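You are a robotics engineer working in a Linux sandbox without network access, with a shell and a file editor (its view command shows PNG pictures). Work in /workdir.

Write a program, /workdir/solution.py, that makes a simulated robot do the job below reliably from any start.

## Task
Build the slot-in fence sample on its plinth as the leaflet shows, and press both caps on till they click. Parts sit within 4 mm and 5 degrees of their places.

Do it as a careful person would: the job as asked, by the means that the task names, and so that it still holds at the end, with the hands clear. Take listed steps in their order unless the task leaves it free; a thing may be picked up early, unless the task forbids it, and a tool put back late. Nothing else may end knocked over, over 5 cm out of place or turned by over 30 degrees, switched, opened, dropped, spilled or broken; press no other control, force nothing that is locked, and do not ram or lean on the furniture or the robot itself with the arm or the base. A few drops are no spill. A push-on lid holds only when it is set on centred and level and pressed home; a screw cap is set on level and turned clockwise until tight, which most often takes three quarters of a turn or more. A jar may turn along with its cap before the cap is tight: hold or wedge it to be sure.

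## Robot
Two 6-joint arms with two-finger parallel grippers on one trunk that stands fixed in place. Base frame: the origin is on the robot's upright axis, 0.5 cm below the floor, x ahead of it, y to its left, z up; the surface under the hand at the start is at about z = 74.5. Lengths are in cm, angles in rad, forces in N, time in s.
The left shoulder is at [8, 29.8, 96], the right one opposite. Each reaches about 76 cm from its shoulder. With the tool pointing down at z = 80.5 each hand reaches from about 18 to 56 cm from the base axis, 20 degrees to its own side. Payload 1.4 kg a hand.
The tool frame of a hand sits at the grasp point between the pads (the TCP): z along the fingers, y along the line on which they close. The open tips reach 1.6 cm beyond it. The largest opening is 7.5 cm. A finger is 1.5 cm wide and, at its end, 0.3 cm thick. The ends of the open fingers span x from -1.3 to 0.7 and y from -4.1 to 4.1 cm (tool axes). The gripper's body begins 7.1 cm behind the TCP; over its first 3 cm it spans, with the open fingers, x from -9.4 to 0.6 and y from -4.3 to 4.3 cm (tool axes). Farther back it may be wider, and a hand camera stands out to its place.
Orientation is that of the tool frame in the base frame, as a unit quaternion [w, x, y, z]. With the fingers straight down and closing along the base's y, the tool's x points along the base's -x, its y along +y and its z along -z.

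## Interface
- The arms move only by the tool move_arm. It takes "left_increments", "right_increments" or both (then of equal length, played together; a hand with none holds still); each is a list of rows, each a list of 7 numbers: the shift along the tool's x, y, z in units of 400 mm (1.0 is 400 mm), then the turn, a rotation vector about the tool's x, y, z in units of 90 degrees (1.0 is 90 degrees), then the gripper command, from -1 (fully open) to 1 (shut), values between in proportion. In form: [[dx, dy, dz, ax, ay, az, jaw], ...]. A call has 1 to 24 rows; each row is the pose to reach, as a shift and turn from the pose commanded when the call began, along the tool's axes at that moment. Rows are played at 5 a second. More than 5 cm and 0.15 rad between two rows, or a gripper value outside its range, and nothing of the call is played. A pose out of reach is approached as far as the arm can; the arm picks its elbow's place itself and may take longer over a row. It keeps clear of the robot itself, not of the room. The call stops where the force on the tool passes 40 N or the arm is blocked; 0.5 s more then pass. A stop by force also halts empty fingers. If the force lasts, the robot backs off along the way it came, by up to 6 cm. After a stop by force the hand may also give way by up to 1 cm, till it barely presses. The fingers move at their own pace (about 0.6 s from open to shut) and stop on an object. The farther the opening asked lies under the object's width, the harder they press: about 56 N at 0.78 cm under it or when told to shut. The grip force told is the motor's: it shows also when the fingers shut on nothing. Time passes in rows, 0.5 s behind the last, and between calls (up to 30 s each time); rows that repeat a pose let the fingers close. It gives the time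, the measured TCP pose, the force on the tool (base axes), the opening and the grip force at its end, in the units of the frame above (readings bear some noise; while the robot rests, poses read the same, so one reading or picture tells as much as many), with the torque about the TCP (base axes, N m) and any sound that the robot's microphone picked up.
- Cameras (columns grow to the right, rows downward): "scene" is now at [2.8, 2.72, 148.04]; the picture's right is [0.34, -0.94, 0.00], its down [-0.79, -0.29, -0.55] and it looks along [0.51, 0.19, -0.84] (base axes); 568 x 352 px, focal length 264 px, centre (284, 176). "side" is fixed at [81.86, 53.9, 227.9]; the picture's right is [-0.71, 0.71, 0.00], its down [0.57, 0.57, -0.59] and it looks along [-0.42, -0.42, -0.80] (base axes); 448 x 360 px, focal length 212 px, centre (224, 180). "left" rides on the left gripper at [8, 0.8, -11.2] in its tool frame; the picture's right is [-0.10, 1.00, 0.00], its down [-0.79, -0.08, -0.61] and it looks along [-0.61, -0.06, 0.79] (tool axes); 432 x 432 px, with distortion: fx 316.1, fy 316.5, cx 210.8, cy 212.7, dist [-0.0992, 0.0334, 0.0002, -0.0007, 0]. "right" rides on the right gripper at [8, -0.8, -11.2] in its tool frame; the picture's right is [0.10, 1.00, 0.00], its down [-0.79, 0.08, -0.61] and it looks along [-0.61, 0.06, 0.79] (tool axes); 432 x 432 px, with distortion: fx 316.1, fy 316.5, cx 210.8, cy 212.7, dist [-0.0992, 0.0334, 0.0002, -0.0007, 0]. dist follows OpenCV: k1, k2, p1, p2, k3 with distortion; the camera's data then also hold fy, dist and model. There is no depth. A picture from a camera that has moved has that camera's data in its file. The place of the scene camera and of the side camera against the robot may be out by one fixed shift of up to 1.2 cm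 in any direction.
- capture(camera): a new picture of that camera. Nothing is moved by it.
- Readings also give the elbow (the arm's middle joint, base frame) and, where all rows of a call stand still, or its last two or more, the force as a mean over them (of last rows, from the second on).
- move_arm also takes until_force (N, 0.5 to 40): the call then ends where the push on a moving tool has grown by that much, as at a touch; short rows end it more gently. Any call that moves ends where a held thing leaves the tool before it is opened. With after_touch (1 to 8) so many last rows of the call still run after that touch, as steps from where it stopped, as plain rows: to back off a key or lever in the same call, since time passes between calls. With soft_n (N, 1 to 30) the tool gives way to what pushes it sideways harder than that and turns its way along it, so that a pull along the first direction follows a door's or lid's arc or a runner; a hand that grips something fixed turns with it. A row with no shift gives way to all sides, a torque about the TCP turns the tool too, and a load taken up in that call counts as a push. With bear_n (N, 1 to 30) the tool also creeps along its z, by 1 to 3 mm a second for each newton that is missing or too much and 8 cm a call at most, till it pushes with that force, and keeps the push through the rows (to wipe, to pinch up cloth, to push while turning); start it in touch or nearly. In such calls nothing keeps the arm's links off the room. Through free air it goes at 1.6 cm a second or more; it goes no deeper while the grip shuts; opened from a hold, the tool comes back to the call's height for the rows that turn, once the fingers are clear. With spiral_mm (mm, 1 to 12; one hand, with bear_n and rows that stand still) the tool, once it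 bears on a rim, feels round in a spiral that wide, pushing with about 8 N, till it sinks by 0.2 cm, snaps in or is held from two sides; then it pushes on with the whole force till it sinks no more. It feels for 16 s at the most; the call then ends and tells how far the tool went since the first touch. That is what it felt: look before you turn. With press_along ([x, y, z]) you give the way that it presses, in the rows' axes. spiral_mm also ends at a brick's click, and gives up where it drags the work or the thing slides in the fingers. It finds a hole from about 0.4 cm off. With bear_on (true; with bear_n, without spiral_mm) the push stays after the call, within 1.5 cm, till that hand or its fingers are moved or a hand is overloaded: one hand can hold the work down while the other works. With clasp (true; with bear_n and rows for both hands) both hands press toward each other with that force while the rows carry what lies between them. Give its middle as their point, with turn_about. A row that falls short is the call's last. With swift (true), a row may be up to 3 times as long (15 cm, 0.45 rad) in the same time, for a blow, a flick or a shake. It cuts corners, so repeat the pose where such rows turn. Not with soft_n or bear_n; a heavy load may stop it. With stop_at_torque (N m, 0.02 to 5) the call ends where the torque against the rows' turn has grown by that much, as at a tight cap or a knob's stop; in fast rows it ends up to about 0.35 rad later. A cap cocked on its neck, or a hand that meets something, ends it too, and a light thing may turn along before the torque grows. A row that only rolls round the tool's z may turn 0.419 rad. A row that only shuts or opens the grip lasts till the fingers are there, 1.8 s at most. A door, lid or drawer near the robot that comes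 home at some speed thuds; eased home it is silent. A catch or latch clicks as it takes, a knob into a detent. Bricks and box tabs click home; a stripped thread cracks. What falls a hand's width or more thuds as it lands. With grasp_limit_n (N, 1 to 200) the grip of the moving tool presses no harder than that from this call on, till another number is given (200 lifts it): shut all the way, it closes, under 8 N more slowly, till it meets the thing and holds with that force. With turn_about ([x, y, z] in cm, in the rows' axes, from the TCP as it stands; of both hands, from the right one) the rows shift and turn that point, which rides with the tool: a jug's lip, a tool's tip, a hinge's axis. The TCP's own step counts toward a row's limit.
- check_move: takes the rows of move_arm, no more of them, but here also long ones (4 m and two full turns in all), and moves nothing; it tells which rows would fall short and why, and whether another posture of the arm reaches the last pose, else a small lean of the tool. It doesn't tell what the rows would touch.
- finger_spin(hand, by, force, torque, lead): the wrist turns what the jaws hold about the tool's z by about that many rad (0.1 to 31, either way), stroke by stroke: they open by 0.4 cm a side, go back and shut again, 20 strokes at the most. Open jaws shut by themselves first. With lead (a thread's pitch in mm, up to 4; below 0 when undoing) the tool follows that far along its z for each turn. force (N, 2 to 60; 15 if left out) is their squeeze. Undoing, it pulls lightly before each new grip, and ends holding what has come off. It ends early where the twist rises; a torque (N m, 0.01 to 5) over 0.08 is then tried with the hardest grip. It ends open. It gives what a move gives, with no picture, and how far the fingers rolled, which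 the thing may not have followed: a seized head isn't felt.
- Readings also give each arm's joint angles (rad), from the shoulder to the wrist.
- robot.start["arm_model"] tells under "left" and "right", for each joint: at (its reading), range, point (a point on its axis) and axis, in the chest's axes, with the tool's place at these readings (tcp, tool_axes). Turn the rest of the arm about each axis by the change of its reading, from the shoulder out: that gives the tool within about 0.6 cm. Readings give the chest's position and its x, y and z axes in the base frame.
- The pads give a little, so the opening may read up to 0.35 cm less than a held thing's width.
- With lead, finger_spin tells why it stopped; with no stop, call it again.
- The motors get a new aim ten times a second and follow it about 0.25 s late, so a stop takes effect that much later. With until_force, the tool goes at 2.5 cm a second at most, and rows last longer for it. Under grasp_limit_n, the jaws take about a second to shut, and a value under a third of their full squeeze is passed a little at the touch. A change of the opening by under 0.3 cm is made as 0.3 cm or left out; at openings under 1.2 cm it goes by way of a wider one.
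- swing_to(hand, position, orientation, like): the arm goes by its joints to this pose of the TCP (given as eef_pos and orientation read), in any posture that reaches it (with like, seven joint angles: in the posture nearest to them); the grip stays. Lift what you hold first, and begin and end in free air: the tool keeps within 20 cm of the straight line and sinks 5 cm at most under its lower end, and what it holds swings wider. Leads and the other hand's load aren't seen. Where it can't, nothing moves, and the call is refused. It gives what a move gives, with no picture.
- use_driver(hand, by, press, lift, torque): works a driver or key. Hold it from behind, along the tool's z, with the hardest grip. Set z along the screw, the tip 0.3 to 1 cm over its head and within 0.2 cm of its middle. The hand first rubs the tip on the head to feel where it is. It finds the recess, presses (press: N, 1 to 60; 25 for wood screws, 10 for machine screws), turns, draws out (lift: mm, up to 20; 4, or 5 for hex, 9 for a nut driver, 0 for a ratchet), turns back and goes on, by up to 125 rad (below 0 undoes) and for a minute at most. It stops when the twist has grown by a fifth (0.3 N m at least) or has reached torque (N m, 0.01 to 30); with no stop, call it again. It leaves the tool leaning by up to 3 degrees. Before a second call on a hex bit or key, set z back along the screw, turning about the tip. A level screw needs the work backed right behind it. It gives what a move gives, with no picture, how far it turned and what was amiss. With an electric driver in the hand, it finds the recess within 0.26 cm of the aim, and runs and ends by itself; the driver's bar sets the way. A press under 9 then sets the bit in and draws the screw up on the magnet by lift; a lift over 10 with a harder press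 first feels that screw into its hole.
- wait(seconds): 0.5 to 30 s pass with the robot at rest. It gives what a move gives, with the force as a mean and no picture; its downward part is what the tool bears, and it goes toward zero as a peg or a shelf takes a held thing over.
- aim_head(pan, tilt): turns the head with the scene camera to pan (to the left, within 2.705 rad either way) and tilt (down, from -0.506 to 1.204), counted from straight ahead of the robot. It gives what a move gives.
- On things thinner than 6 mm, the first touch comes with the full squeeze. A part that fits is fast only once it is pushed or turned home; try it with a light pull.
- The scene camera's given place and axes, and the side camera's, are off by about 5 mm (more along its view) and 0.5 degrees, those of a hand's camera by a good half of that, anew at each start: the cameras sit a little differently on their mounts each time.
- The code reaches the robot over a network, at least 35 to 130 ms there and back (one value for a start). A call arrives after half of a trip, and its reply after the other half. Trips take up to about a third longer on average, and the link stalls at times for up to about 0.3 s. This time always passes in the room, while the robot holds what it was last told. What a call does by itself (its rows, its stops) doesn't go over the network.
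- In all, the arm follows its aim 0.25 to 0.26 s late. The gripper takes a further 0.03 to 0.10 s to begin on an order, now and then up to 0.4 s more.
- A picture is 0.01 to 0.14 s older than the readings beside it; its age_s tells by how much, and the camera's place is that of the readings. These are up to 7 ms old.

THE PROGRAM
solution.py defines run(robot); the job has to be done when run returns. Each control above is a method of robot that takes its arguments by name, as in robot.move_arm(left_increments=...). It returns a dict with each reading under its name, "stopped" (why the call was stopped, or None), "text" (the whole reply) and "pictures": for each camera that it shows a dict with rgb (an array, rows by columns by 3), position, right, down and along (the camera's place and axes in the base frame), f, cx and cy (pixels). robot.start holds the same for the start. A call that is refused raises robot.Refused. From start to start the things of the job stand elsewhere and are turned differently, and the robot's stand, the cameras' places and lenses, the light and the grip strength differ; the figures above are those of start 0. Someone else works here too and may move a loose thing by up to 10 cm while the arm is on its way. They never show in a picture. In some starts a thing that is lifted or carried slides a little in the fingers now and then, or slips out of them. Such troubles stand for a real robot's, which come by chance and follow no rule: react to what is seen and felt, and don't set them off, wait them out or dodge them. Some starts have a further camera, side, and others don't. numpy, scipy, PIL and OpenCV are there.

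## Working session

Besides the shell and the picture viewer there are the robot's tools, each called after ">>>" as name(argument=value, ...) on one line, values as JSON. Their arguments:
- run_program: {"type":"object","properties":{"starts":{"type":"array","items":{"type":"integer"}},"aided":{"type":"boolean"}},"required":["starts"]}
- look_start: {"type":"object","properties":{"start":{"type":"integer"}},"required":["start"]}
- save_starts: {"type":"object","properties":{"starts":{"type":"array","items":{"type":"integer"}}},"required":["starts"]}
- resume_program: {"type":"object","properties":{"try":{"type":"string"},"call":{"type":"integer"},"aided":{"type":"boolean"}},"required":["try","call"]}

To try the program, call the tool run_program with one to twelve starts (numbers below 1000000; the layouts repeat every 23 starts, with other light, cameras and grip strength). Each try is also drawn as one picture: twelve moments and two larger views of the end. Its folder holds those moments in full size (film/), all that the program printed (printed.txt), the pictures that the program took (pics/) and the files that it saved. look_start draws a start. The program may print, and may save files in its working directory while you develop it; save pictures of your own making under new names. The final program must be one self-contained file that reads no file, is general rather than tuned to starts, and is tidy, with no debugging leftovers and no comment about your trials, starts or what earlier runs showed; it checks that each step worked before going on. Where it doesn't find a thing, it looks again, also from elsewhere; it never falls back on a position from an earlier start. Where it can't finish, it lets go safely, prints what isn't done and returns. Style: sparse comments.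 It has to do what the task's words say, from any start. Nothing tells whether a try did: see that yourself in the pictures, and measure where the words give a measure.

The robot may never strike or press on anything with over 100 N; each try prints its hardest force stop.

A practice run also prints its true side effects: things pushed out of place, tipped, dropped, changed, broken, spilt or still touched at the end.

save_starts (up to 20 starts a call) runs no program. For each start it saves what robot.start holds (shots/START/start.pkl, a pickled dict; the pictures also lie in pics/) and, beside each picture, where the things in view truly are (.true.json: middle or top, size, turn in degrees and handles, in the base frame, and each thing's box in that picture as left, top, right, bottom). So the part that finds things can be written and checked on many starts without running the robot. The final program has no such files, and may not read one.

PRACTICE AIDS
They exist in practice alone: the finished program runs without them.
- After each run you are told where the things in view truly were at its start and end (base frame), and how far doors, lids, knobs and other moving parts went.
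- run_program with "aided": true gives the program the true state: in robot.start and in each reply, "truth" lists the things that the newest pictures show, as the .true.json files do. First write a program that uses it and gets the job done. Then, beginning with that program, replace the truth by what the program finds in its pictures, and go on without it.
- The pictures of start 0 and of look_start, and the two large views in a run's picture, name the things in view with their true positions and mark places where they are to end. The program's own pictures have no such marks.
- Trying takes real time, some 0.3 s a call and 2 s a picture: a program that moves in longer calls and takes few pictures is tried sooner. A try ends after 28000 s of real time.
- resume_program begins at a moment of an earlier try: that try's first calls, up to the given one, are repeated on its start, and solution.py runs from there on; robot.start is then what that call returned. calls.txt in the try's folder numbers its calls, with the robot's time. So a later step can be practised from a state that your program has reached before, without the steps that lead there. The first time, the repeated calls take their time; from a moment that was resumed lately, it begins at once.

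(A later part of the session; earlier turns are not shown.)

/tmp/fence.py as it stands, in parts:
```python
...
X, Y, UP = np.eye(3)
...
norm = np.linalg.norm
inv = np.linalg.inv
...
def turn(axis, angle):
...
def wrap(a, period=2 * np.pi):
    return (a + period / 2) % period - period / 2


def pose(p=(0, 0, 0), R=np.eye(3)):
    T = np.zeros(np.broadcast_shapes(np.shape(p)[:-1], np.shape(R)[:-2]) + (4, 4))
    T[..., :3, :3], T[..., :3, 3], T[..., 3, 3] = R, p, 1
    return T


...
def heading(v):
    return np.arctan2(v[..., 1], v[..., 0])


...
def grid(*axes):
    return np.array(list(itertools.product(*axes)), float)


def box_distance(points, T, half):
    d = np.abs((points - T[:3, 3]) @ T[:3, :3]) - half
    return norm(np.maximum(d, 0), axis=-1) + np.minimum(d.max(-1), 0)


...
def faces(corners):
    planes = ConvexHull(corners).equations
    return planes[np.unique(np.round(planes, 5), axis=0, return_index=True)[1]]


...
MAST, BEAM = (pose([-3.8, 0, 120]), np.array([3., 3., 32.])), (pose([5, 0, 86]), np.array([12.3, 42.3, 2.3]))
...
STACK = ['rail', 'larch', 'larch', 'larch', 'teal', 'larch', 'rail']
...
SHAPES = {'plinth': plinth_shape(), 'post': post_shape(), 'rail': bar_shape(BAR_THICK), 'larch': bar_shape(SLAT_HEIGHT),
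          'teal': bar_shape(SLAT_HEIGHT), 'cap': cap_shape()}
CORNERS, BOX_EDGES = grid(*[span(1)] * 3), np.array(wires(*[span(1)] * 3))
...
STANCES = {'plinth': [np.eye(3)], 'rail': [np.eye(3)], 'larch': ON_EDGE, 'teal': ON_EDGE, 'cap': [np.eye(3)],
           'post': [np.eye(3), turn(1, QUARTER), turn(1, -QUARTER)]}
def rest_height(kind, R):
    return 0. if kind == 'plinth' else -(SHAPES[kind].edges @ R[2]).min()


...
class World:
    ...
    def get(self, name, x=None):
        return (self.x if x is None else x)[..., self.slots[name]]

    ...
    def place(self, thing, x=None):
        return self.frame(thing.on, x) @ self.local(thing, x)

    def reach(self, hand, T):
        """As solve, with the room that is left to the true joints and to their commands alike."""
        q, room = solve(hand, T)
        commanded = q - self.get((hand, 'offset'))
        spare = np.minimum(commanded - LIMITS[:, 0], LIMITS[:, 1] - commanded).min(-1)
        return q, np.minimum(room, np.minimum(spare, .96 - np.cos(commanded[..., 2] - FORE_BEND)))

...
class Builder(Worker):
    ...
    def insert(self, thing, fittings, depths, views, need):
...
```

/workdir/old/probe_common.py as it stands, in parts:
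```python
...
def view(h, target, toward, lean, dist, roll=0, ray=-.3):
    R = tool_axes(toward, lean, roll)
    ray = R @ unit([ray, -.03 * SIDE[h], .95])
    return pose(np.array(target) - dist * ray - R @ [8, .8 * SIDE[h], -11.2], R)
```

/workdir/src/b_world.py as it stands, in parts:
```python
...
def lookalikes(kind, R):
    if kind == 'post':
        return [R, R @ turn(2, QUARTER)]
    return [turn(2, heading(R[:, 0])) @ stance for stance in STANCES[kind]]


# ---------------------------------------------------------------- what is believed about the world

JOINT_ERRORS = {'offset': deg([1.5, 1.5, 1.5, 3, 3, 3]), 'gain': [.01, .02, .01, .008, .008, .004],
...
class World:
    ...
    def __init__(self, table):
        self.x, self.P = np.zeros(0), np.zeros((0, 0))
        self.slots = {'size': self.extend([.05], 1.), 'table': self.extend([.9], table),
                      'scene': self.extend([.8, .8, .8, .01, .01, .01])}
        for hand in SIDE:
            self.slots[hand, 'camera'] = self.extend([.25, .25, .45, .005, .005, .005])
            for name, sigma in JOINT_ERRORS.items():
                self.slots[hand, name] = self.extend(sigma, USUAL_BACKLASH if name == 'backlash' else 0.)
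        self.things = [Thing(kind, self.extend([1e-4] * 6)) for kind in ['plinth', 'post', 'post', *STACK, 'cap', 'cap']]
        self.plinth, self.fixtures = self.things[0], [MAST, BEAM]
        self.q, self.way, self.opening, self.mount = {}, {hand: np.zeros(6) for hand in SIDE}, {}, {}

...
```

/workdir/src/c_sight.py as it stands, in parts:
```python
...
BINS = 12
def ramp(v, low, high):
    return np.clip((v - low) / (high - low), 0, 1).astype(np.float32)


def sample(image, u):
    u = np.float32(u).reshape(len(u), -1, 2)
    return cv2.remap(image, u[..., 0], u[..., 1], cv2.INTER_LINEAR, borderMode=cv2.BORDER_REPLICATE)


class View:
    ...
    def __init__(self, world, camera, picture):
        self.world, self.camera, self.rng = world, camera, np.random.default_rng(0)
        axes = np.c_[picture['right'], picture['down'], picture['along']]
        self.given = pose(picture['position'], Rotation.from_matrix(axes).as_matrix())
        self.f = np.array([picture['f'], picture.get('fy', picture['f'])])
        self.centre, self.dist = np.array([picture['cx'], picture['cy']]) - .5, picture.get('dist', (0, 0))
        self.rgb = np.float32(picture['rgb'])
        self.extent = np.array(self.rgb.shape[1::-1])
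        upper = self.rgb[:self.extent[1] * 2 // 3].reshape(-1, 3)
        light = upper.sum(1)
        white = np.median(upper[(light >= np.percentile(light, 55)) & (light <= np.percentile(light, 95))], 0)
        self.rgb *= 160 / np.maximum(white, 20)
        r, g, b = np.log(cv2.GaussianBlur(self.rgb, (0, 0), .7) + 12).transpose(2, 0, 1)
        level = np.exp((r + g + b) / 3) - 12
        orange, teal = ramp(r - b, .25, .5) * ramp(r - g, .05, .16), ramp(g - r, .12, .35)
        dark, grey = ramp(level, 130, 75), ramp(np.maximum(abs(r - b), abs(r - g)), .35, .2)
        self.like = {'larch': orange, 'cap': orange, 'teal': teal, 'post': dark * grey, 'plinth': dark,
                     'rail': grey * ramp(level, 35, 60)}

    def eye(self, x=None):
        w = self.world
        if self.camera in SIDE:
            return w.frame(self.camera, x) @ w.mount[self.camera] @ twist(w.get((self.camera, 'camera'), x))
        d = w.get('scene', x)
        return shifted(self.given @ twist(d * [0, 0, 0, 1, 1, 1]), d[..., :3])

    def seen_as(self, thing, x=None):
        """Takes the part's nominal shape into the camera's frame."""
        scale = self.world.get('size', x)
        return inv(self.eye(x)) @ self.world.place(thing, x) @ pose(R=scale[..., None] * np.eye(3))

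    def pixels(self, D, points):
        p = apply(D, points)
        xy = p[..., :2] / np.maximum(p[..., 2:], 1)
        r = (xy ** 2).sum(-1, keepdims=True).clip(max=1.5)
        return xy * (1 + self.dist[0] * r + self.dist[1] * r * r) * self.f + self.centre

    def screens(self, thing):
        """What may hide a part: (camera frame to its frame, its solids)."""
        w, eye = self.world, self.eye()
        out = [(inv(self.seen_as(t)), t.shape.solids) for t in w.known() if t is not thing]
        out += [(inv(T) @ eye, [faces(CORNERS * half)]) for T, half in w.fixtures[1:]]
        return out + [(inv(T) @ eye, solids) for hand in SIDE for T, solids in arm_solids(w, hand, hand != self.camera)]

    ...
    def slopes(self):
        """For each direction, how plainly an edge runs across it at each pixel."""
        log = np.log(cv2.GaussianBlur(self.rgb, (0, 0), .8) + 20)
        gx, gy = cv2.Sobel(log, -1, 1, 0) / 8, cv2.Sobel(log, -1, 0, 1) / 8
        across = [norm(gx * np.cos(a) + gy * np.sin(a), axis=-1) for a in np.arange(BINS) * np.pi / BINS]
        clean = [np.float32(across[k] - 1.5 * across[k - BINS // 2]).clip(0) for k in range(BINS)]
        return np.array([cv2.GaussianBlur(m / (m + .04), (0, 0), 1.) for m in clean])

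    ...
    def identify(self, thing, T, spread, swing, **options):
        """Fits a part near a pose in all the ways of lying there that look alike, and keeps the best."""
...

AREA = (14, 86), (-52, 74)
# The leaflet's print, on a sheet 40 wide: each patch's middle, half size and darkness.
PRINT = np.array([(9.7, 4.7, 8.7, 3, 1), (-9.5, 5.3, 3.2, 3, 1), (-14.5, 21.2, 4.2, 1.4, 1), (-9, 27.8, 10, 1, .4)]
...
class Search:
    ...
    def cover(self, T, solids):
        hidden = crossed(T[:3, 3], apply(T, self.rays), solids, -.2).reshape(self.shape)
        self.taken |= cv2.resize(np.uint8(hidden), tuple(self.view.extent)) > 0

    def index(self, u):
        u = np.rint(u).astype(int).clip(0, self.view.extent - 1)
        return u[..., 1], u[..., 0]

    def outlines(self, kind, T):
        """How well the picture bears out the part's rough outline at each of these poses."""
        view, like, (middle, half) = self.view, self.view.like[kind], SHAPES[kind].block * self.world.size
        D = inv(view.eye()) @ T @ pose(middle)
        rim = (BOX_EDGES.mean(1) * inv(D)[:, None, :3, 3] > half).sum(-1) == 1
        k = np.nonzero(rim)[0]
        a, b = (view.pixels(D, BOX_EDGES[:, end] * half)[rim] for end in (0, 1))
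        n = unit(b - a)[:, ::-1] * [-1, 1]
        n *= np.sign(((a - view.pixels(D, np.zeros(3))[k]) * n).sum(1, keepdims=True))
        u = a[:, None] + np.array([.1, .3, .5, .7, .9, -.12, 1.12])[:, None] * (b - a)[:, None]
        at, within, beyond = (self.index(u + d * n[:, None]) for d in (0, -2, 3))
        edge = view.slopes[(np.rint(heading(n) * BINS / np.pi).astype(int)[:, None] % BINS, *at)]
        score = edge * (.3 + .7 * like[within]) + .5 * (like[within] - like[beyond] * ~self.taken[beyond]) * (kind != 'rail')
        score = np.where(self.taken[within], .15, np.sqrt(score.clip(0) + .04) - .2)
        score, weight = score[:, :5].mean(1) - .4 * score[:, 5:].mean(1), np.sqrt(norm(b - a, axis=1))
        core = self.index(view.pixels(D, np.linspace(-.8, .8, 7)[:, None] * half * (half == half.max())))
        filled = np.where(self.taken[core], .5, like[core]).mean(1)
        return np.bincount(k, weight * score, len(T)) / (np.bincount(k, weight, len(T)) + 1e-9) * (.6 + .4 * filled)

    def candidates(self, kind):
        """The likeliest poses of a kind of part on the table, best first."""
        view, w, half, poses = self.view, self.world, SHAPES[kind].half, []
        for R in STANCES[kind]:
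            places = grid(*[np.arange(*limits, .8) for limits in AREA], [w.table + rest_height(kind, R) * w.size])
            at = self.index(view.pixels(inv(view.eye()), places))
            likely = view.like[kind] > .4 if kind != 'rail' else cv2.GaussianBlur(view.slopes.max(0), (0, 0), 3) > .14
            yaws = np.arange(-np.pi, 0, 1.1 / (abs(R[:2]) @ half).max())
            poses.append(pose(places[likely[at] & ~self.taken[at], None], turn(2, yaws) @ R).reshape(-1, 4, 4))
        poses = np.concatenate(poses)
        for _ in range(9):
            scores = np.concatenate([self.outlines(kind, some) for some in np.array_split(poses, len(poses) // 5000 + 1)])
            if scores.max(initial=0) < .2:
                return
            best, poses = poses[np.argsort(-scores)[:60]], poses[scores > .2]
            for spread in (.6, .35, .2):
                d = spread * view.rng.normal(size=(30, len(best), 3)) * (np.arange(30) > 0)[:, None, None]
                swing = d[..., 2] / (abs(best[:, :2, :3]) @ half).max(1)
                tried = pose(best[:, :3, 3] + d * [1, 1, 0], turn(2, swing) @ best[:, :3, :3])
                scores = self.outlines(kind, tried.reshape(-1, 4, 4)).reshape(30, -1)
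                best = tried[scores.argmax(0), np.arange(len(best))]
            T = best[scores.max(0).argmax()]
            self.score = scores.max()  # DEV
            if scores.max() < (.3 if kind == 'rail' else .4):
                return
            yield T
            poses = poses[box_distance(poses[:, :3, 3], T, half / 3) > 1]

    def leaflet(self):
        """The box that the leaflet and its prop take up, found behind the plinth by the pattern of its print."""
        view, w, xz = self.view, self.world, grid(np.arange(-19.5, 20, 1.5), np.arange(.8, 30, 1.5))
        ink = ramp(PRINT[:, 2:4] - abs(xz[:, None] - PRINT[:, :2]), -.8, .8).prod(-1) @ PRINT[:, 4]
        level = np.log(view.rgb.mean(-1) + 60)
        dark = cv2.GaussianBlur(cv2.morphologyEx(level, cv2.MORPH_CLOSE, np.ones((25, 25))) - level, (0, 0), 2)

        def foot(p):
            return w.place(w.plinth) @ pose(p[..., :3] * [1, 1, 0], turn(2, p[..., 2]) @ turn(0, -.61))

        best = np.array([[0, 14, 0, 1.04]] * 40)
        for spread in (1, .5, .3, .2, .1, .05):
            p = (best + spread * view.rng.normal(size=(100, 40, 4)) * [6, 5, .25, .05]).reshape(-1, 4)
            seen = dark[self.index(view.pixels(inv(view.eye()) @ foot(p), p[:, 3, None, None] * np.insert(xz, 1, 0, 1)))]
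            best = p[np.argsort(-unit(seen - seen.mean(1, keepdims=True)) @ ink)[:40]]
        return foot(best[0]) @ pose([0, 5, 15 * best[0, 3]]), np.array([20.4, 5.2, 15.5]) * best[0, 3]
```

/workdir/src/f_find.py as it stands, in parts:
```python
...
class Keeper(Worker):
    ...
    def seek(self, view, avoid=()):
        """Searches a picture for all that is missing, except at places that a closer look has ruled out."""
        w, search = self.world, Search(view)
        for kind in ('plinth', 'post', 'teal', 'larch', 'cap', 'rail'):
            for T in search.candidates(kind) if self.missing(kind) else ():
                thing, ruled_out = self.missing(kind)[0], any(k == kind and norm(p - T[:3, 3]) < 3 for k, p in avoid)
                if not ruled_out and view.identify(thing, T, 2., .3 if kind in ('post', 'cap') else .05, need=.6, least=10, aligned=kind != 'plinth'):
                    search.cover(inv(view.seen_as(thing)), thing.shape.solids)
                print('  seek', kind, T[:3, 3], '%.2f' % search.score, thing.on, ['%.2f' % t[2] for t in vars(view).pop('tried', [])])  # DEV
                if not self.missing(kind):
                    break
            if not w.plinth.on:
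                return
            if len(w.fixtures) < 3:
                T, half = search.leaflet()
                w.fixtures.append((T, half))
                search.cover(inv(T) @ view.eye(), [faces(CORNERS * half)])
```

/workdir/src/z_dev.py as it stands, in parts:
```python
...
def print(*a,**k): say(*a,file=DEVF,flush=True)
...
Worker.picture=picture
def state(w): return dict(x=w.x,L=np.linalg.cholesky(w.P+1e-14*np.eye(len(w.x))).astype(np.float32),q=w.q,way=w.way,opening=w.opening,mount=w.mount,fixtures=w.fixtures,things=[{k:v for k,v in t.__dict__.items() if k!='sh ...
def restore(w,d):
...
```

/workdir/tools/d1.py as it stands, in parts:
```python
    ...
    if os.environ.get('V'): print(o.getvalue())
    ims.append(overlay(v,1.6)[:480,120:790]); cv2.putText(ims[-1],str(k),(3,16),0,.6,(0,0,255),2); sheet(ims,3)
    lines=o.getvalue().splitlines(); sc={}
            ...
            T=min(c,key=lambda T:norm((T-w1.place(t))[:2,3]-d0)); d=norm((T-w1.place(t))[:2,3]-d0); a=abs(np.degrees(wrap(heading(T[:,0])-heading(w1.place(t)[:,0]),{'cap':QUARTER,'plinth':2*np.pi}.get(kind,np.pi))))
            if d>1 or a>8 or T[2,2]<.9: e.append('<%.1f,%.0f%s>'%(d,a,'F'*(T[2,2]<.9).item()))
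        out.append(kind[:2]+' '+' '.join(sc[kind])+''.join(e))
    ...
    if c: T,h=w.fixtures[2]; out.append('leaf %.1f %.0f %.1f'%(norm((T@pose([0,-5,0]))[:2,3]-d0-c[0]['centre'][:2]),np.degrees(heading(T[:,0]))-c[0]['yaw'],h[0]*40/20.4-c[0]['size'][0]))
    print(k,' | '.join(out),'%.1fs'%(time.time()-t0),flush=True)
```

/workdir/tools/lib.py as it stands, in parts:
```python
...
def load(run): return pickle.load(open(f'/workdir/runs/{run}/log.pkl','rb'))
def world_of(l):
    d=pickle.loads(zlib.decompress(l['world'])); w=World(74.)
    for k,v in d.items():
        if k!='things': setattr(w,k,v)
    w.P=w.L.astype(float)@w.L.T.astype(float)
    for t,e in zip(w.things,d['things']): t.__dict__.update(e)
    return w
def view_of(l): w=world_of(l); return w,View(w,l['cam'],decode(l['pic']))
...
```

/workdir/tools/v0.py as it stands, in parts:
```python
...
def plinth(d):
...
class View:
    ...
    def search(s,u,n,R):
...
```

View /workdir/v/a.png

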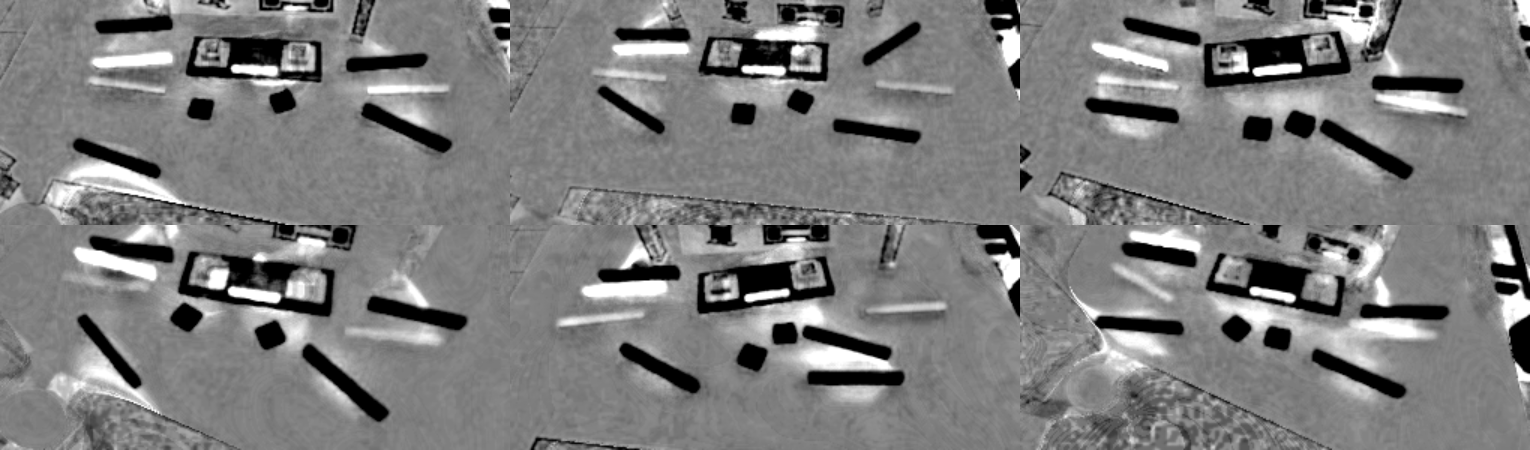

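```bash
cd /workdir; python - <<'EOF'
s=open('src/c_sight.py').read()
old=s[s.index("        view, like, (middle, half) ="):s.index("        rim = (BOX_EDGES")]
s=s.replace(old,'''        view, like, (middle, half) = self.view, self.view.like[kind], SHAPES[kind].block * self.world.size
        if kind == 'rail':
            middle, half = half * UP, half * [1, 1, .01]
        D, trait = inv(view.eye()) @ T @ pose(middle), view.sheen if kind == 'rail' else like
''')
old=s[s.index("        at, within, beyond = ("):s.index("    def candidates(")]
s=s.replace(old,'''        at, within, beyond = (self.index(u + d * n[:, None]) for d in (0, -1.8, 2.2))
        edge = view.slopes[(np.rint(heading(n) * BINS / np.pi).astype(int)[:, None] % BINS, *at)]
        contrast = (trait[within] - trait[beyond]).clip(-.3, 1)
        score = np.where(self.taken[beyond], .4 * edge * like[within], edge * (.15 + .5 * contrast) + .45 * contrast)
        score = np.where(self.taken[within], .15, score)
        score, weight = score[:, :5].mean(1) - .4 * score[:, 5:].mean(1).clip(0), np.sqrt(norm(b - a, axis=1))
        core = self.index(view.pixels(D, np.linspace(-.8, .8, 7)[:, None] * half * (half == half.max())))
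        filled = (like[core] * ~self.taken[core]).mean(1)
        return np.bincount(k, weight * score, len(T)) / (np.bincount(k, weight, len(T)) + 1e-9) * np.sqrt(filled)

''')
s=s.replace("                     'rail': grey * ramp(level, 35, 60)}\n","                     'rail': grey * ramp(level, 35, 60)}\n        self.sheen = (r + g + b) * .6 + 5 * (b - r)\n")
s=s.replace("(.3 if kind == 'rail' else .4)",".3").replace("for T, half in w.fixtures[1:]]","for T, half in [BEAM]]")
s=s.replace("out += [(inv(T) @ eye, [faces(CORNERS * half)]) for T, half in [BEAM]]","out.append((inv(BEAM[0]) @ eye, [faces(CORNERS * BEAM[1])]))")
s=s.replace("T = best[scores.max(0).argmax()]","T = best[(scores.max(0) + .05 * best[:, 2, 2]).argmax()]")
open('src/c_sight.py','w').write(s)
s=open('src/f_find.py').read()
old=s[s.index("            if len(w.fixtures) < 3:"):]
s=s.replace(old,'''            if kind == 'post':
                w.fixtures += [search.leaflet()] if len(w.fixtures) < 3 else []
                T, half = w.fixtures[2]
                search.cover(inv(T) @ view.eye(), [faces(CORNERS * half)])


''').replace("aligned=kind != 'plinth'","aligned=kind in STACK").replace("need=.6, least=10","least=10")
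open('src/f_find.py','w').write(s)
EOF
cd tools; export OMP_NUM_THREADS=1; sed -i 's/if d>1 or a>8/if d>1.3 or a>8 and kind!="post"/; s/ims.append(overlay/if sys.argv[1:]: ims.append(overlay/' d1.py; python d1.py
```

```text
16 pl .50 | po .66 .66 | te .87 | la .86 .82 .80 .80 | ca .81 .78 | ra .84 .80 | leaf 1.0 0 -1.1 7.9s
17 pl .53 | po .74 .64 | te .89 | la .84 .78 .76 .74 | ca .78 .78 | ra .61 .55 7.2s
18 pl .61 | po .69 .55 | te .87 | la .82 .76 .75 .74 | ca .81 .79 | ra .72 .58 7.6s
19 pl .53 | po .75 .58 | te .79 | la .71 .65 .55 .43<8.9,8> | ca .83 .79 | ra .67 .63! .60 | leaf 1.0 -0 -0.4 8.3s
20 pl .54 | po .74 .66 | te .88 | la .70 .59 .53 .48<17.3,3> | ca .80 .81 | ra .83 .71<41.6,4> | leaf 1.0 -1 -1.6 7.7s
21 pl .44 | po .69 .68 | te .87 | la .63 .61 .57 .51 | ca .82 .74 | ra .70 .57 | leaf 0.7 1 -0.7 7.1s
22 pl .60 | po .73 .68 | te .84 | la .86 .72 .62 .60 | ca .81 .79 | ra .78 .44 | leaf 1.1 0 -0.5 6.8s
23 pl .46 | po .70 .61 | te .78 | la .51 .44 .44 .36<29.2,29> | ca .82 .75 | ra .83 .73<64.9,8> | leaf 1.4 2 -0.6 7.9s
24 pl .49 | po .62 .61 | te .87 | la .74 .65 .62 .62 | ca .78 .75 | ra .80 .62 | leaf 0.9 -0 -1.5 7.3s
25 pl .41 | po .72 .60 | te .91 | la .81 .74 .73 .62 | ca .79 .79 | ra .88 .57<43.3,20> | leaf 1.0 1 -0.7 8.3s
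26 pl .48 | po .72 .65 | te .86 | la .80 .70 .67 .62 | ca .83 .81 | ra .69 .60 7.2s
27 pl .57 | po .70 .69 | te .87 | la .60 .56 .53 .53 | ca .81 .79 | ra .78 .78! .61! .57 | leaf 1.8 0 -0.7 7.8s
28 pl .54 | po .67 .60 | te .86 | la .82 .65 .63 .56 | ca .78 .72 | ra .83 .71 | leaf 1.4 0 -1.1 7.7s
29 pl .44 | po .72 .68 | te .89 | la .85 .74 .68 .40 | ca .79 .77 | ra .52 .45 | leaf 1.3 0 -1.4 8.0s
30 pl .55 | po .73 .59 | te .87 | la .81 .76 .75 .57 | ca .79 .76 | ra .74 .70 7.1s
31 pl .66 | po .70 .68 | te .85 | la .81 .79 .75 .67 | ca .77 .73 | ra .69 .53<1.6,0> | leaf 0.9 -0 -0.6 6.6s
32 pl .56 | po .72 .57 | te .87 | la .80 .69 .63 .62 | ca .84 .77 | ra .76 .63 | leaf 1.3 0 -1.1 7.4s
33 pl .40! .37 | po .70 .56 | te .82 | la .77 .76 .71 .62 | ca .79 .75 | ra .86 .77<66.7,21> | leaf 1.4 -2 -2.6 7.9s
34 pl .48 | po .72 .62 | te .89 | la .84 .83 .82 .78 | ca .81 .79 | ra .78 .71 | leaf 1.1 -2 -2.1 7.2s
35 pl .42 | po .65 .64 | te .84 | la .74 .67 .62 .63<10.0,3> | ca .80 .73 | ra .80 .76<51.9,9> | leaf 0.9 0 -1.0 7.4s
36 pl .40 | po .65 .64 | te .84 | la .70 .61 .57 .51 | ca .75 .73 | ra .70 .42 | leaf 0.8 0 -1.1 7.1s
37 pl .63 | po .74 .64 | te .88 | la .84 .67 .66 .60 | ca .79 .61 | ra .74 .49 | leaf 1.2 -1 -0.5 6.4s
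38 pl .63 | po .69 .62 | te .86 | la .84 .82 .77 .62 | ca .79 .78 | ra .61 .52<54.5,14> | leaf 0.8 1 -0.5 6.8s
```

```bash
cd /workdir/tools; export OMP_NUM_THREADS=1; V=1 python d1.py 19 20 23 25 35 38 | grep -E "rail|larch|^[0-9]" | cut -c1-75 | sed 's/ pl .*//' | awk 'NR<=16'
```

```text
  seek larch [45.545 56.814 75.444] 0.71 table ['0.97', '0.69']
  seek larch [27.403 47.228 75.444] 0.65 table ['1.00', '0.63']
  seek larch [ 44.593 -10.361  75.444] 0.55 table ['1.00', '0.64']
  seek larch [ 79.097 -46.534  75.444] 0.43 table ['0.41', '0.63']
  seek rail [33.995 51.618 74.883] 0.67 table ['0.92']
  seek rail [ 64.82  -49.742  74.883] 0.63 None ['0.59']
  seek rail [ 51.806 -11.884  74.883] 0.60 table ['0.93']
19
  seek larch [32.297 50.235 75.33 ] 0.70 table ['1.00', '0.64']
  seek larch [ 79.183 -46.07   75.33 ] 0.59 table ['0.51', '0.67']
  seek larch [62.302 -8.124 75.33 ] 0.53 table ['0.91', '0.58']
  seek larch [37.237 -6.064 75.33 ] 0.48 table ['0.93', '0.58']
  seek rail [ 64.509 -46.974  74.712] 0.83 table ['0.68']
  seek rail [27.096 48.467 74.712] 0.71 table ['0.78']
20
  seek larch [ 80.635 -46.445  75.408] 0.51 table ['0.59', '0.65']
```

View /workdir/v/a.png

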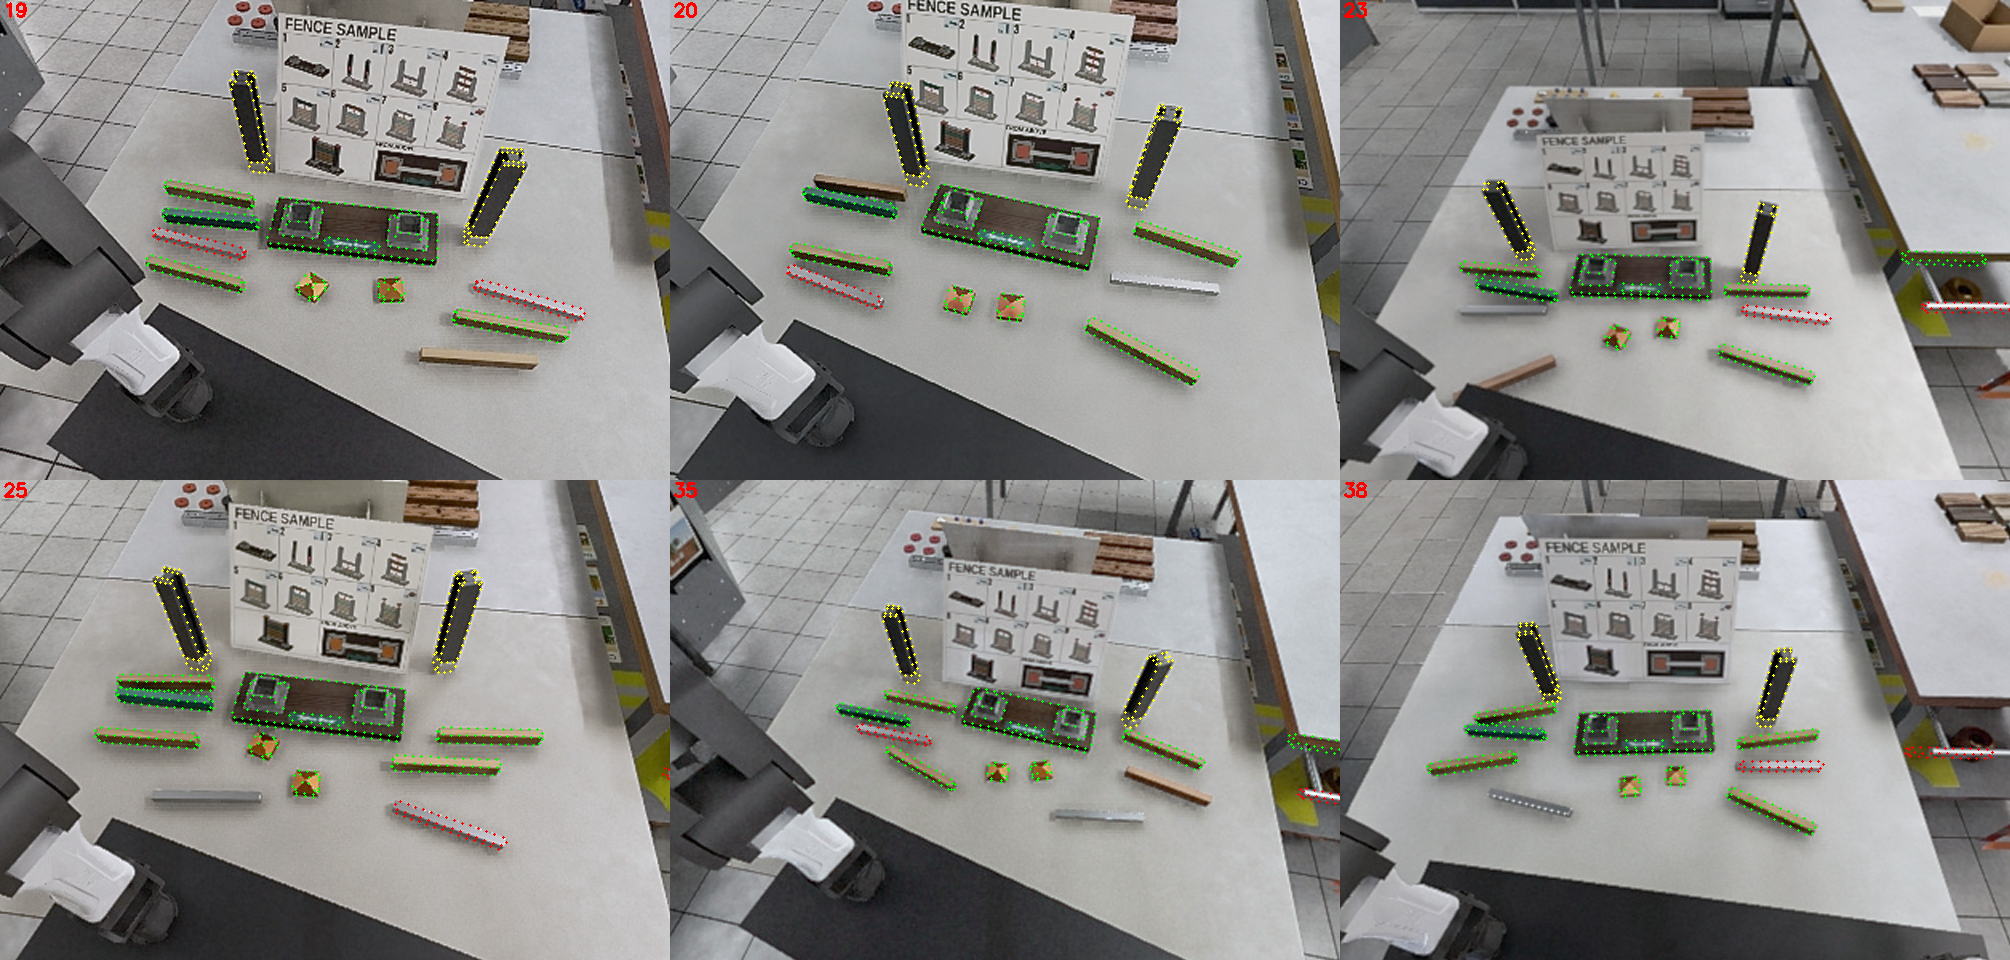

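```bash
cd /workdir; python - <<'EOF'
s=open('src/c_sight.py').read()
old=s[s.index("        for R in STANCES[kind]:\n            places"):s.index("        poses = np.concatenate(poses)")]
s=s.replace(old,'''        likely = view.like[kind] > .4 if kind != 'rail' else cv2.GaussianBlur(view.slopes.max(0), (0, 0), 3) > .14
        for R in STANCES[kind]:
            places = self.table_top() + rest_height(kind, R) * w.size * UP
            at = self.index(view.pixels(inv(view.eye()), places))
            yaws = np.arange(-np.pi, 0, 1.1 / (abs(R[:2]) @ half).max())
            poses.append(pose(places[likely[at] & ~self.taken[at], None], turn(2, yaws) @ R).reshape(-1, 4, 4))
''')
s=s.replace("    def candidates(",'''    def table_top(self):
        """Places near the plinth that have mostly bare table round them; without the plinth, all within reach."""
        view, w, xs = self.view, self.world, np.arange(12, 90, .8)
        places = grid(xs, np.arange(-70, 80, .8), [w.table])
        if not w.plinth.on:
            return places[norm(places[:, :2] - [50, 0], axis=1) < 45]
        at = self.index(view.pixels(inv(view.eye()), places))
        bare = self.taken[at] | (view.like['rail'][at] > .7) & (view.rgb[at].mean(1) > 90)
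        bare = cv2.blur(np.float32(bare).reshape(len(xs), -1), (21, 21)).ravel()
        return places[(bare > .55) & (norm(places - w.place(w.plinth)[:3, 3], axis=1) < 52)]

    def candidates(''').replace("AREA = (14, 86), (-52, 74)\n","")
open('src/c_sight.py','w').write(s)
EOF
cd tools; export OMP_NUM_THREADS=1; cat > d3.py <<'EOF'
from lib import *
D=pickle.load(open('det.pkl','rb')); R={}
np.set_printoptions(precision=2)
for k in sorted(D):
  for l in D[k][1:]:
    w,v=view_of(l); lg=np.log(cv2.GaussianBlur(v.rgb,(0,0),.7)+12); w1=world_of(D[k][-1])
    for t,t1 in zip(w.things,w1.things):
        if not t.on: continue
        P={'larch':[('top',grid(np.arange(-8,9),[0],[1.45])),('table',grid(np.arange(-8,9),[-4],[-1.5]))],'teal':[('teal',grid(np.arange(-8,9),[0],[1.45]))],'plinth':[('plinth',grid(np.arange(-5,5),[0],[2.26]))],'cap':[('cap',grid((-1.5,0,1.5),(-1.5,0,1.5),[.4]))]}.get(t.kind,[])
        Dm=inv(v.eye())@w1.place(t1)@pose(R=w.size*np.eye(3))
        for name,p in P:
            u=v.pixels(Dm,p)
            if u.min()<3 or (u>v.extent-3).any() or l['cam']!='scene' and u[:,1].max()>170: continue
            c=np.median(sample(lg,u)[:,0],0); R.setdefault((name,l['cam']=='scene'),[]).append((c[0]-c[2],c[0]-c[1],np.exp(c.mean())-12))
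for k in sorted(R): print(k,len(R[k]),*np.percentile(R[k],[0,5,50,95,100],axis=0).T)
EOF
python d3.py & python d1.py | cut -c1-130; wait
```

```text
('cap', False) 54 [0.68 0.76 1.07 1.53 1.84] [0.37 0.41 0.56 0.73 0.79] [ 39.79  45.08  64.46  95.95 122.52]
('cap', True) 46 [0.67 0.68 0.85 1.18 1.33] [0.32 0.33 0.48 0.62 0.71] [ 47.08  58.72  80.8  103.26 117.64]
('plinth', False) 8 [0.18 0.19 0.26 0.38 0.4 ] [0.12 0.12 0.18 0.22 0.22] [28.67 30.36 37.34 55.05 59.08]
('plinth', True) 23 [0.28 0.29 0.37 0.57 0.71] [0.16 0.17 0.22 0.31 0.32] [22.06 23.39 30.75 41.36 44.2 ]
('table', False) 44 [-0.77 -0.71  0.02  0.05  0.07] [-0.78 -0.73 -0.    0.02  0.03] [ 13.48  18.97 122.1  142.25 152.71]
('table', True) 92 [-0.76 -0.56  0.04  0.1   0.39] [-0.8  -0.66  0.01  0.05  0.13] [ 11.44  22.54 116.04 155.73 184.  ]
('teal', False) 18 [-0.78 -0.76 -0.54 -0.39 -0.36] [-0.8  -0.79 -0.56 -0.41 -0.4 ] [ 45.45  59.92  80.34  91.42 102.12]
('teal', True) 23 [-0.63 -0.59 -0.4  -0.32 -0.27] [-0.66 -0.63 -0.46 -0.38 -0.28] [50.01 55.76 64.85 70.99 75.32]
('top', False) 33 [0.32 0.36 0.44 0.6  0.71] [0.14 0.14 0.21 0.27 0.3 ] [ 48.79  82.09 122.55 137.75 145.24]
('top', True) 92 [0.27 0.31 0.45 0.61 0.67] [0.1  0.12 0.19 0.26 0.29] [ 79.91  91.99 109.01 139.23 144.07]
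16 pl .49 | po .66 .66 | te .39<4.8,1> | la .86 .82 .81 .81 | ca .82 .78 | ra .85 .80 | leaf 1.1 1 -1.1 6.6s
17 pl .53 | po .73 .64 | te .41<4.4,1> | la .84 .73 .57 .41<3.9,0> | ca .78 .78 | ra .61 .55 6.1s
18 pl .61 | po .69 .37 | te .88 | la .82 .77 .75 .73 | ca .81 .79 | ra .72 .58 6.1s
19 pl .53 | po .75 .58 | la .64 .58 .44<20.1,4> | ca .82 .79 | ra .67 .61 | leaf 1.0 -0 -0.5 5.8s
20 pl .54 | po .74 .65 | te .47<2.8,1> | la .72 .53 .48 .41 | ca .81 .80 | ra .71 .66 | leaf 1.0 -1 -1.6 5.9s
21 pl .44 | po .69 .69 | te .70 | la .64 .65 .57 .48 | ca .82 .74 | ra .70 .57 | leaf 0.8 1 -0.6 5.6s
22 pl .60 | po .73 .68 | te .35<4.3,2> | la .87 .72 .62 .54 | ca .81 .79 | ra .77 .44 | leaf 1.2 0 -0.5 5.9s
23 pl .46 | po .71 .54<37.9,84F> | te .35<4.6,1> | la .45 .37<53.2,44><65.3,4> | ca .82 .76 | ra .73 .69 | leaf 1.4 2 -0.5 5.6s
24 pl .48 | po .62 .60 | te .62 | la .65 .72 .65 .60 | ca .77 .76 | ra .80 .62 | leaf 0.9 -0 -1.3 5.9s
25 pl .41 | po .72 .41 | te .31<7.2,1> | la .82 .74 .71 .46<1.6,1> | ca .79 .79 | ra .57 .43 | leaf 1.0 1 -0.4 6.2s
26 pl .49 | po .72 .44<13.9,64F> | te .30<4.6,1> | la .82 .71 .66 .55 | ca .82 .81 | ra .69 .60 5.9s
27 pl .57 | po .69 .68 | te .30<6.3,1> | la .60 .58 .54 .53 | ca .81 .80 | ra .77 .57<1.3,0> | leaf 1.8 -0 -0.6 5.6s
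28 pl .53 | po .66 .49<37.5,77F> | te .39<4.1,1> | la .82 .64 .64 .36<2.5,0> | ca .78 .72 | ra .83 .67 | leaf 1.8 0 -1.2 5.9s
29 pl .44 | po .71 .48 | te .34<7.1,1> | la .84 .74 .68 .50 | ca .79 .78 | ra .52 .45 | leaf 1.3 -0 -1.3 6.2s
30 pl .56 | po .73 .40<15.0,42F> | te .40<4.8,2F> | la .82 .76 .76 .66 | ca .79 .76 | ra .74 .69 6.2s
31 pl .65 | po .70 .68 | te .61 | la .81 .78 .75 .68 | ca .77 .73 | ra .67 .52<1.7,0> | leaf 1.0 -0 -0.8 6.1s
32 pl .55 | po .72 .56 | te .37<4.9,0> | la .81 .72 .63 .62 | ca .84 .77 | ra .77 .64 | leaf 1.4 1 -1.2 6.0s
33 pl .37 | po .68 .57 | te .35<4.8,0> | la .77 .76 .72 .67 | ca .79 .75 | ra .86 .62 | leaf 1.5 -1 -2.5 5.8s
34 pl .48 | po .73 .63 | la .84 .82 .78 .37<5.4,1> | ca .80 .79 | ra .78 .69 | leaf 1.0 -2 -2.1 5.7s
35 pl .42 | po .65 .65 | te .82 | la .74 .67 .63 .61 | ca .80 .73 | ra .76 .56 | leaf 1.0 0 -0.5 5.9s
36 pl .40 | po .65 .64 | la .70 .57 .51<24.0,18> | ca .75 .73 | ra .70 .42 | leaf 0.7 0 -1.1 5.6s
37 pl .63 | po .73 .64 | te .54 | la .84 .67 .65 .60 | ca .79 .61 | ra .74 .49 | leaf 1.3 -0 -0.5 5.7s
38 pl .63 | po .69 .61 | te .36<4.9,1> | la .84 .82 .77 .64 | ca .78 .78 | ra .60<54.5,14> | leaf 1.1 1 -0.6 5.7s
```

```bash
cd /workdir; python - <<'EOF'
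s=open('src/c_sight.py').read()
old=s[s.index("    def table_top("):s.index("    def candidates(")]
s=s.replace(old,'''    def table_top(self):
        """A grid of places (x, y) over the plain, light surface before the robot."""
        view, xs = self.view, np.arange(12, 88, .8)
        places = grid(xs, np.arange(-70, 80, .8), [self.world.table])
        at = self.index(view.pixels(inv(view.eye()), places))
        bare = ~self.taken[at] & (view.like['rail'][at] > .7) & (view.rgb[at].mean(1) > 110)
        labels = cv2.connectedComponents(cv2.erode(np.uint8(bare).reshape(len(xs), -1), np.ones((3, 3))))[1].ravel()
        core = places[labels == np.bincount(labels, labels > 0).argmax(), :2]
        sides = ConvexHull(np.r_[core, core - [10, 0]]).equations
        return places[(places[:, :2] @ sides[:, :2].T + sides[:, 2]).max(1) < 1, :2]

''')
s=s.replace("places = self.table_top() + rest_height(kind, R) * w.size * UP","places = np.insert(w.top, 2, w.table + rest_height(kind, R) * w.size, 1)")
s=s.replace("orange, teal = ramp(r - b, .25, .5) * ramp(r - g, .05, .16), ramp(g - r, .12, .35)","orange = ramp((r - b) * np.sqrt(level / 120 + .1), .18, .36) * ramp(r - g, .04, .12)\n        teal = ramp(g - r, .12, .3)")
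s=s.replace("if scores.max() < .3:","if scores.max() < .25:").replace("< .2:\n","< .12:\n").replace("poses[scores > .2]","poses[scores > .12]")
open('src/c_sight.py','w').write(s)
s=open('src/f_find.py').read()
s=s.replace("        for kind in ('plinth',","        if w.top is None:\n            w.top = search.table_top()\n        for kind in ('plinth',")
open('src/f_find.py','w').write(s)
s=open('src/b_world.py').read()
s=s.replace("self.plinth, self.fixtures = self.things[0], [MAST, BEAM]","self.plinth, self.fixtures, self.top = self.things[0], [MAST, BEAM], None")
open('src/b_world.py','w').write(s)
EOF
sed -i 's/fixtures=w.fixtures,/fixtures=w.fixtures,top=None if w.top is None else np.float16(w.top),/' src/z_dev.py
cd tools; export OMP_NUM_THREADS=1; sed -i "s/    print(k,' | '.join(out)/    print(k,w.top.min(0).astype(int),w.top.max(0).astype(int),' | '.join(out[:6])/" d1.py; python d1.py | cut -c1-150
```

```text
16 [ 12 -50] [87 79] pl .49 | po .66 .66 | te .88 | la .85 .82 .80 .80 | ca .79 .75 | ra .84 .80 7.7s
17 [ 12 -70] [87 70] pl .53 | po .74 .64 | te .88 | la .84 .82 .79 .73 | ca .77 .77 | ra .85 .61<52.1,11> 7.4s
18 [ 12 -70] [87 79] pl .61 | po .70 .55 | te .88 | la .83 .81 .80 .77 | ca .82 .78 | ra .71 .58 7.7s
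19 [ 12 -50] [87 48] pl .53 | po .75 .26!<51.1,3> | la .77 .78 .78<20.1,4> | ca .83 .78 | ra .60 .40! .41<66.1,4> | leaf 1.1 0 -0.5 5.0s
20 [ 12 -54] [87 79] pl .54 | po .73 .66 | te .88 | la .78 .73 .71 .42 | ca .80 .79 | ra .70 .66 7.0s
21 [ 12 -46] [87 79] pl .44 | po .69 .69 | te .88 | la .80 .77 .74 .50 | ca .82 .76 | ra .70 .57 6.6s
22 [ 12 -55] [87 79] pl .60 | po .73 .69 | te .85 | la .87 .82 .81 .63 | ca .81 .79 | ra .78 .44 7.0s
23 [ 12 -52] [87 79] pl .45 | po .70 .61<2.8,88> | te .79 | la .63 .51 .51 .33 | ca .83 .77 | ra .73 .69 6.6s
24 [ 12 -53] [87 79] pl .48 | po .62 .61 | te .89 | la .81 .80 .77 .73 | ca .78 .77 | ra .80 .62 7.6s
25 [ 12 -56] [87 79] pl .41 | po .72 .61 | te .91 | la .82 .80 .77 .59 | ca .78 .77 | ra .57 .49! .43 7.6s
26 [ 12 -70] [87 79] pl .49 | po .73 .65 | te .86 | la .83 .79 .77 .63 | ca .84 .80 | ra .79! .69 .61! .60 8.4s
27 [ 12 -51] [87 79] pl .57 | po .70 .68 | te .87 | la .77 .75 .74 .62 | ca .80 .79 | ra .78 .58 6.8s
28 [ 12 -53] [87 79] pl .53 | po .67 .60 | te .89 | la .82 .80 .78 .66 | ca .76 .72 | ra .83 .72 7.5s
29 [ 12 -53] [87 68] pl .44 | po .71 .69 | te .90 | la .87 .81 .77 .43 | ca .80 .79 | ra .51 .44 7.4s
30 [ 12 -54] [87 79] pl .56 | po .73 .58 | te .88 | la .81 .81 .78 .64 | ca .78 .76 | ra .74 .69 7.1s
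31 [ 12 -54] [87 72] pl .65 | po .70 .68 | te .85 | la .83 .83 .83 .75 | ca .76 .72 | ra .67 .53 6.9s
32 [ 12 -57] [87 69] pl .55 | po .72 .56 | te .90 | la .83 .82 .78 .73 | ca .83 .76 | ra .76 .64 7.8s
33 [ 12 -52] [87 79] pl .37 | po .68 .57 | te .85 | la .82 .78 .71 .64 | ca .76 .73 | ra .86 .63 8.1s
34 [ 12 -56] [87 79] pl .48 | po .73 .63 | te .89 | la .86 .83 .82 .80 | ca .80 .78 | ra .78 .71 8.2s
35 [ 12 -70] [87 79] pl .42 | po .65 .64 | te .87 | la .77 .76 .76 .73 | ca .78 .71 | ra .79 .77! .76<52.1,9> 8.2s
36 [ 12 -55] [87 66] pl .40 | po .65 .64 | te .87 | la .81 .78 .76 .71 | ca .74 .72 | ra .70 .42 7.4s
37 [ 12 -70] [87 79] pl .63 | po .73 .64 | te .87 | la .84 .80 .76 .73 | ca .79 .61 | ra .75 .77! .74<67.1,0> 8.0s
38 [ 12 -54] [87 79] pl .63 | po .69 .61 | te .86 | la .85 .84 .79 .63 | ca .80 .79 | ra .61 .45<36.3,77> 7.5s
```

```bash
cd /workdir; python - <<'EOF'
s=open('src/c_sight.py').read()
old=s[s.index("    def table_top("):s.index("    def leaflet(")]
s=s.replace(old,'''    def candidates(self, kind):
        """The likeliest poses of a kind of part on the table, best first, and those near the plinth before the others."""
        view, w, half, poses = self.view, self.world, SHAPES[kind].half, []
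        centre = w.place(w.plinth)[:2, 3] if w.plinth.on else WORKPLACE
        likely = view.like[kind] > .4 if kind != 'rail' else cv2.GaussianBlur(view.slopes.max(0), (0, 0), 3) > .14
        for R in STANCES[kind]:
            places = grid(np.arange(12, 88, .8), np.arange(-55, 55, .8) + centre[1], [w.table + rest_height(kind, R) * w.size])
            at = self.index(view.pixels(inv(view.eye()), places))
            yaws = np.arange(-np.pi, 0, 1.1 / (abs(R[:2]) @ half).max())
            poses.append(pose(places[likely[at] & ~self.taken[at], None], turn(2, yaws) @ R).reshape(-1, 4, 4))

        def rank(T):
            scores = np.concatenate([self.outlines(kind, some) for some in np.array_split(T, len(T) // 5000 + 1)])
            return scores * (.3 + .7 * ramp(norm(T[:, :2, 3] - centre, axis=1), 50, 41)) * (.92 + .08 * T[:, 2, 2])

        poses = np.concatenate(poses)
        for _ in range(9):
            scores = rank(poses)
            if scores.max(initial=0) < .1:
                return
            best, poses = poses[np.argsort(-scores)[:60]], poses[scores > .1]
            for spread in (.6, .35, .2):
                d = spread * view.rng.normal(size=(30, len(best), 3)) * (np.arange(30) > 0)[:, None, None]
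                swing = d[..., 2] / (abs(best[:, :2, :3]) @ half).max(1)
                tried = pose(best[:, :3, 3] + d * [1, 1, 0], turn(2, swing) @ best[:, :3, :3])
                scores = rank(tried.reshape(-1, 4, 4)).reshape(30, -1)
                best = tried[scores.argmax(0), np.arange(len(best))]
            T = best[scores.max(0).argmax()]
            self.score = self.outlines(kind, T[None])[0]  # DEV
            if self.outlines(kind, T[None]) > .25:
                yield T
            poses = poses[box_distance(poses[:, :3, 3], T, half / 3) > 1]

''').replace("# The leaflet's print","WORKPLACE = np.array([50., 10.])\n# The leaflet's print")
open('src/c_sight.py','w').write(s)
s=open('src/f_find.py').read()
s=s.replace("        if w.top is None:\n            w.top = search.table_top()\n","")
open('src/f_find.py','w').write(s)
s=open('src/b_world.py').read()
s=s.replace("self.plinth, self.fixtures, self.top = self.things[0], [MAST, BEAM], None","self.plinth, self.fixtures = self.things[0], [MAST, BEAM]")
open('src/b_world.py','w').write(s)
EOF
sed -i 's/top=None if w.top is None else np.float16(w.top),//' src/z_dev.py
cd tools; export OMP_NUM_THREADS=1; sed -i "s/w.top.min(0).astype(int),w.top.max(0).astype(int),//" d1.py; python d1.py | grep '<' | cut -c1-150 &
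cat > d4.py <<'EOF'
from lib import *
D=pickle.load(open('det.pkl','rb')); R={}
for k in sorted(D):
  out=[]
  for l in D[k][2:]:
    w0,v=view_of(l); w1=world_of(D[k][-1])
    for i,t1 in enumerate(w1.things):
        if t1.kind!='post' or not t1.on: continue
        u=v.pixels(v.seen_as(w0.things[i]),np.array([[0,0,11.],[0,0,0]]))
        if u.min()<15 or (u>v.extent-15).any(): continue
        w,v=view_of(l); t=w.things[i]; T=w1.place(t1); v.identify(t,T@pose([.3,.3,0],turn(2,.3)),.8,.3)
        out.append('%s %.0f'%(' '.join('%.2f'%a[2] for a in v.tried),np.degrees(wrap(heading(w.place(t)[:,0])-heading(T[:,0]),np.pi)) if t.on else 999))
  print(k,' | '.join(out))
EOF
python d4.py; wait
```

```text
16 
17 0.84 0.74 6 | 0.92 0.77 1
18 0.91 0.81 4 | 0.85 0.86 5 | 0.00 0.00 999
19 0.00 0.00 999 | 0.73 0.70 14 | 0.00 0.00 999
20 0.96 0.94 0
21 0.87 0.87 -0 | 0.96 0.94 1
22 0.90 0.88 88 | 0.00 0.00 999
23 0.60 0.79 -72 | 1.00 1.00 1 | 0.94 0.78 -0
24 0.89 0.86 4 | 0.95 0.95 8
25 0.82 0.82 11 | 0.00 0.00 999
26 
27 0.64 0.61 6 | 0.52 0.52 999
28 0.93 0.84 0 | 0.84 0.81 -70 | 0.00 0.00 999 | 0.00 0.00 999
29 0.80 0.75 7 | 0.93 0.86 2
30 0.69 0.73 -72 | 0.00 0.00 999 | 0.94 0.79 2
31 0.94 0.89 6
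32 0.87 0.82 0 | 0.56 0.73 -80
33 0.00 0.00 999 | 0.00 0.00 999
34 0.00 0.00 999 | 0.89 0.78 -5 | 0.00 0.00 999
35 0.88 0.77 -89 | 0.87 0.84 -2
36 0.95 0.89 -1 | 0.92 0.92 -1 | 0.00 0.00 999
37 0.89 0.83 0 | 0.00 0.00 999 | 0.84 0.83 -0
38 0.94 0.91 -0 | 0.00 0.00 999 | 0.96 0.82 0 | 0.00 0.00 999 | 0.00 0.00 999
31 pl .64 | po .70 .68 | te .86 | la .83 .83 .83 .74 | ca .75 .72 | ra .69 .53<1.8,0> 6.2s
38 pl .62 | po .69 .62 | te .87 | la .85 .84 .79 .62 | ca .80 .80 | ra .61<54.8,14> 7.0s
```

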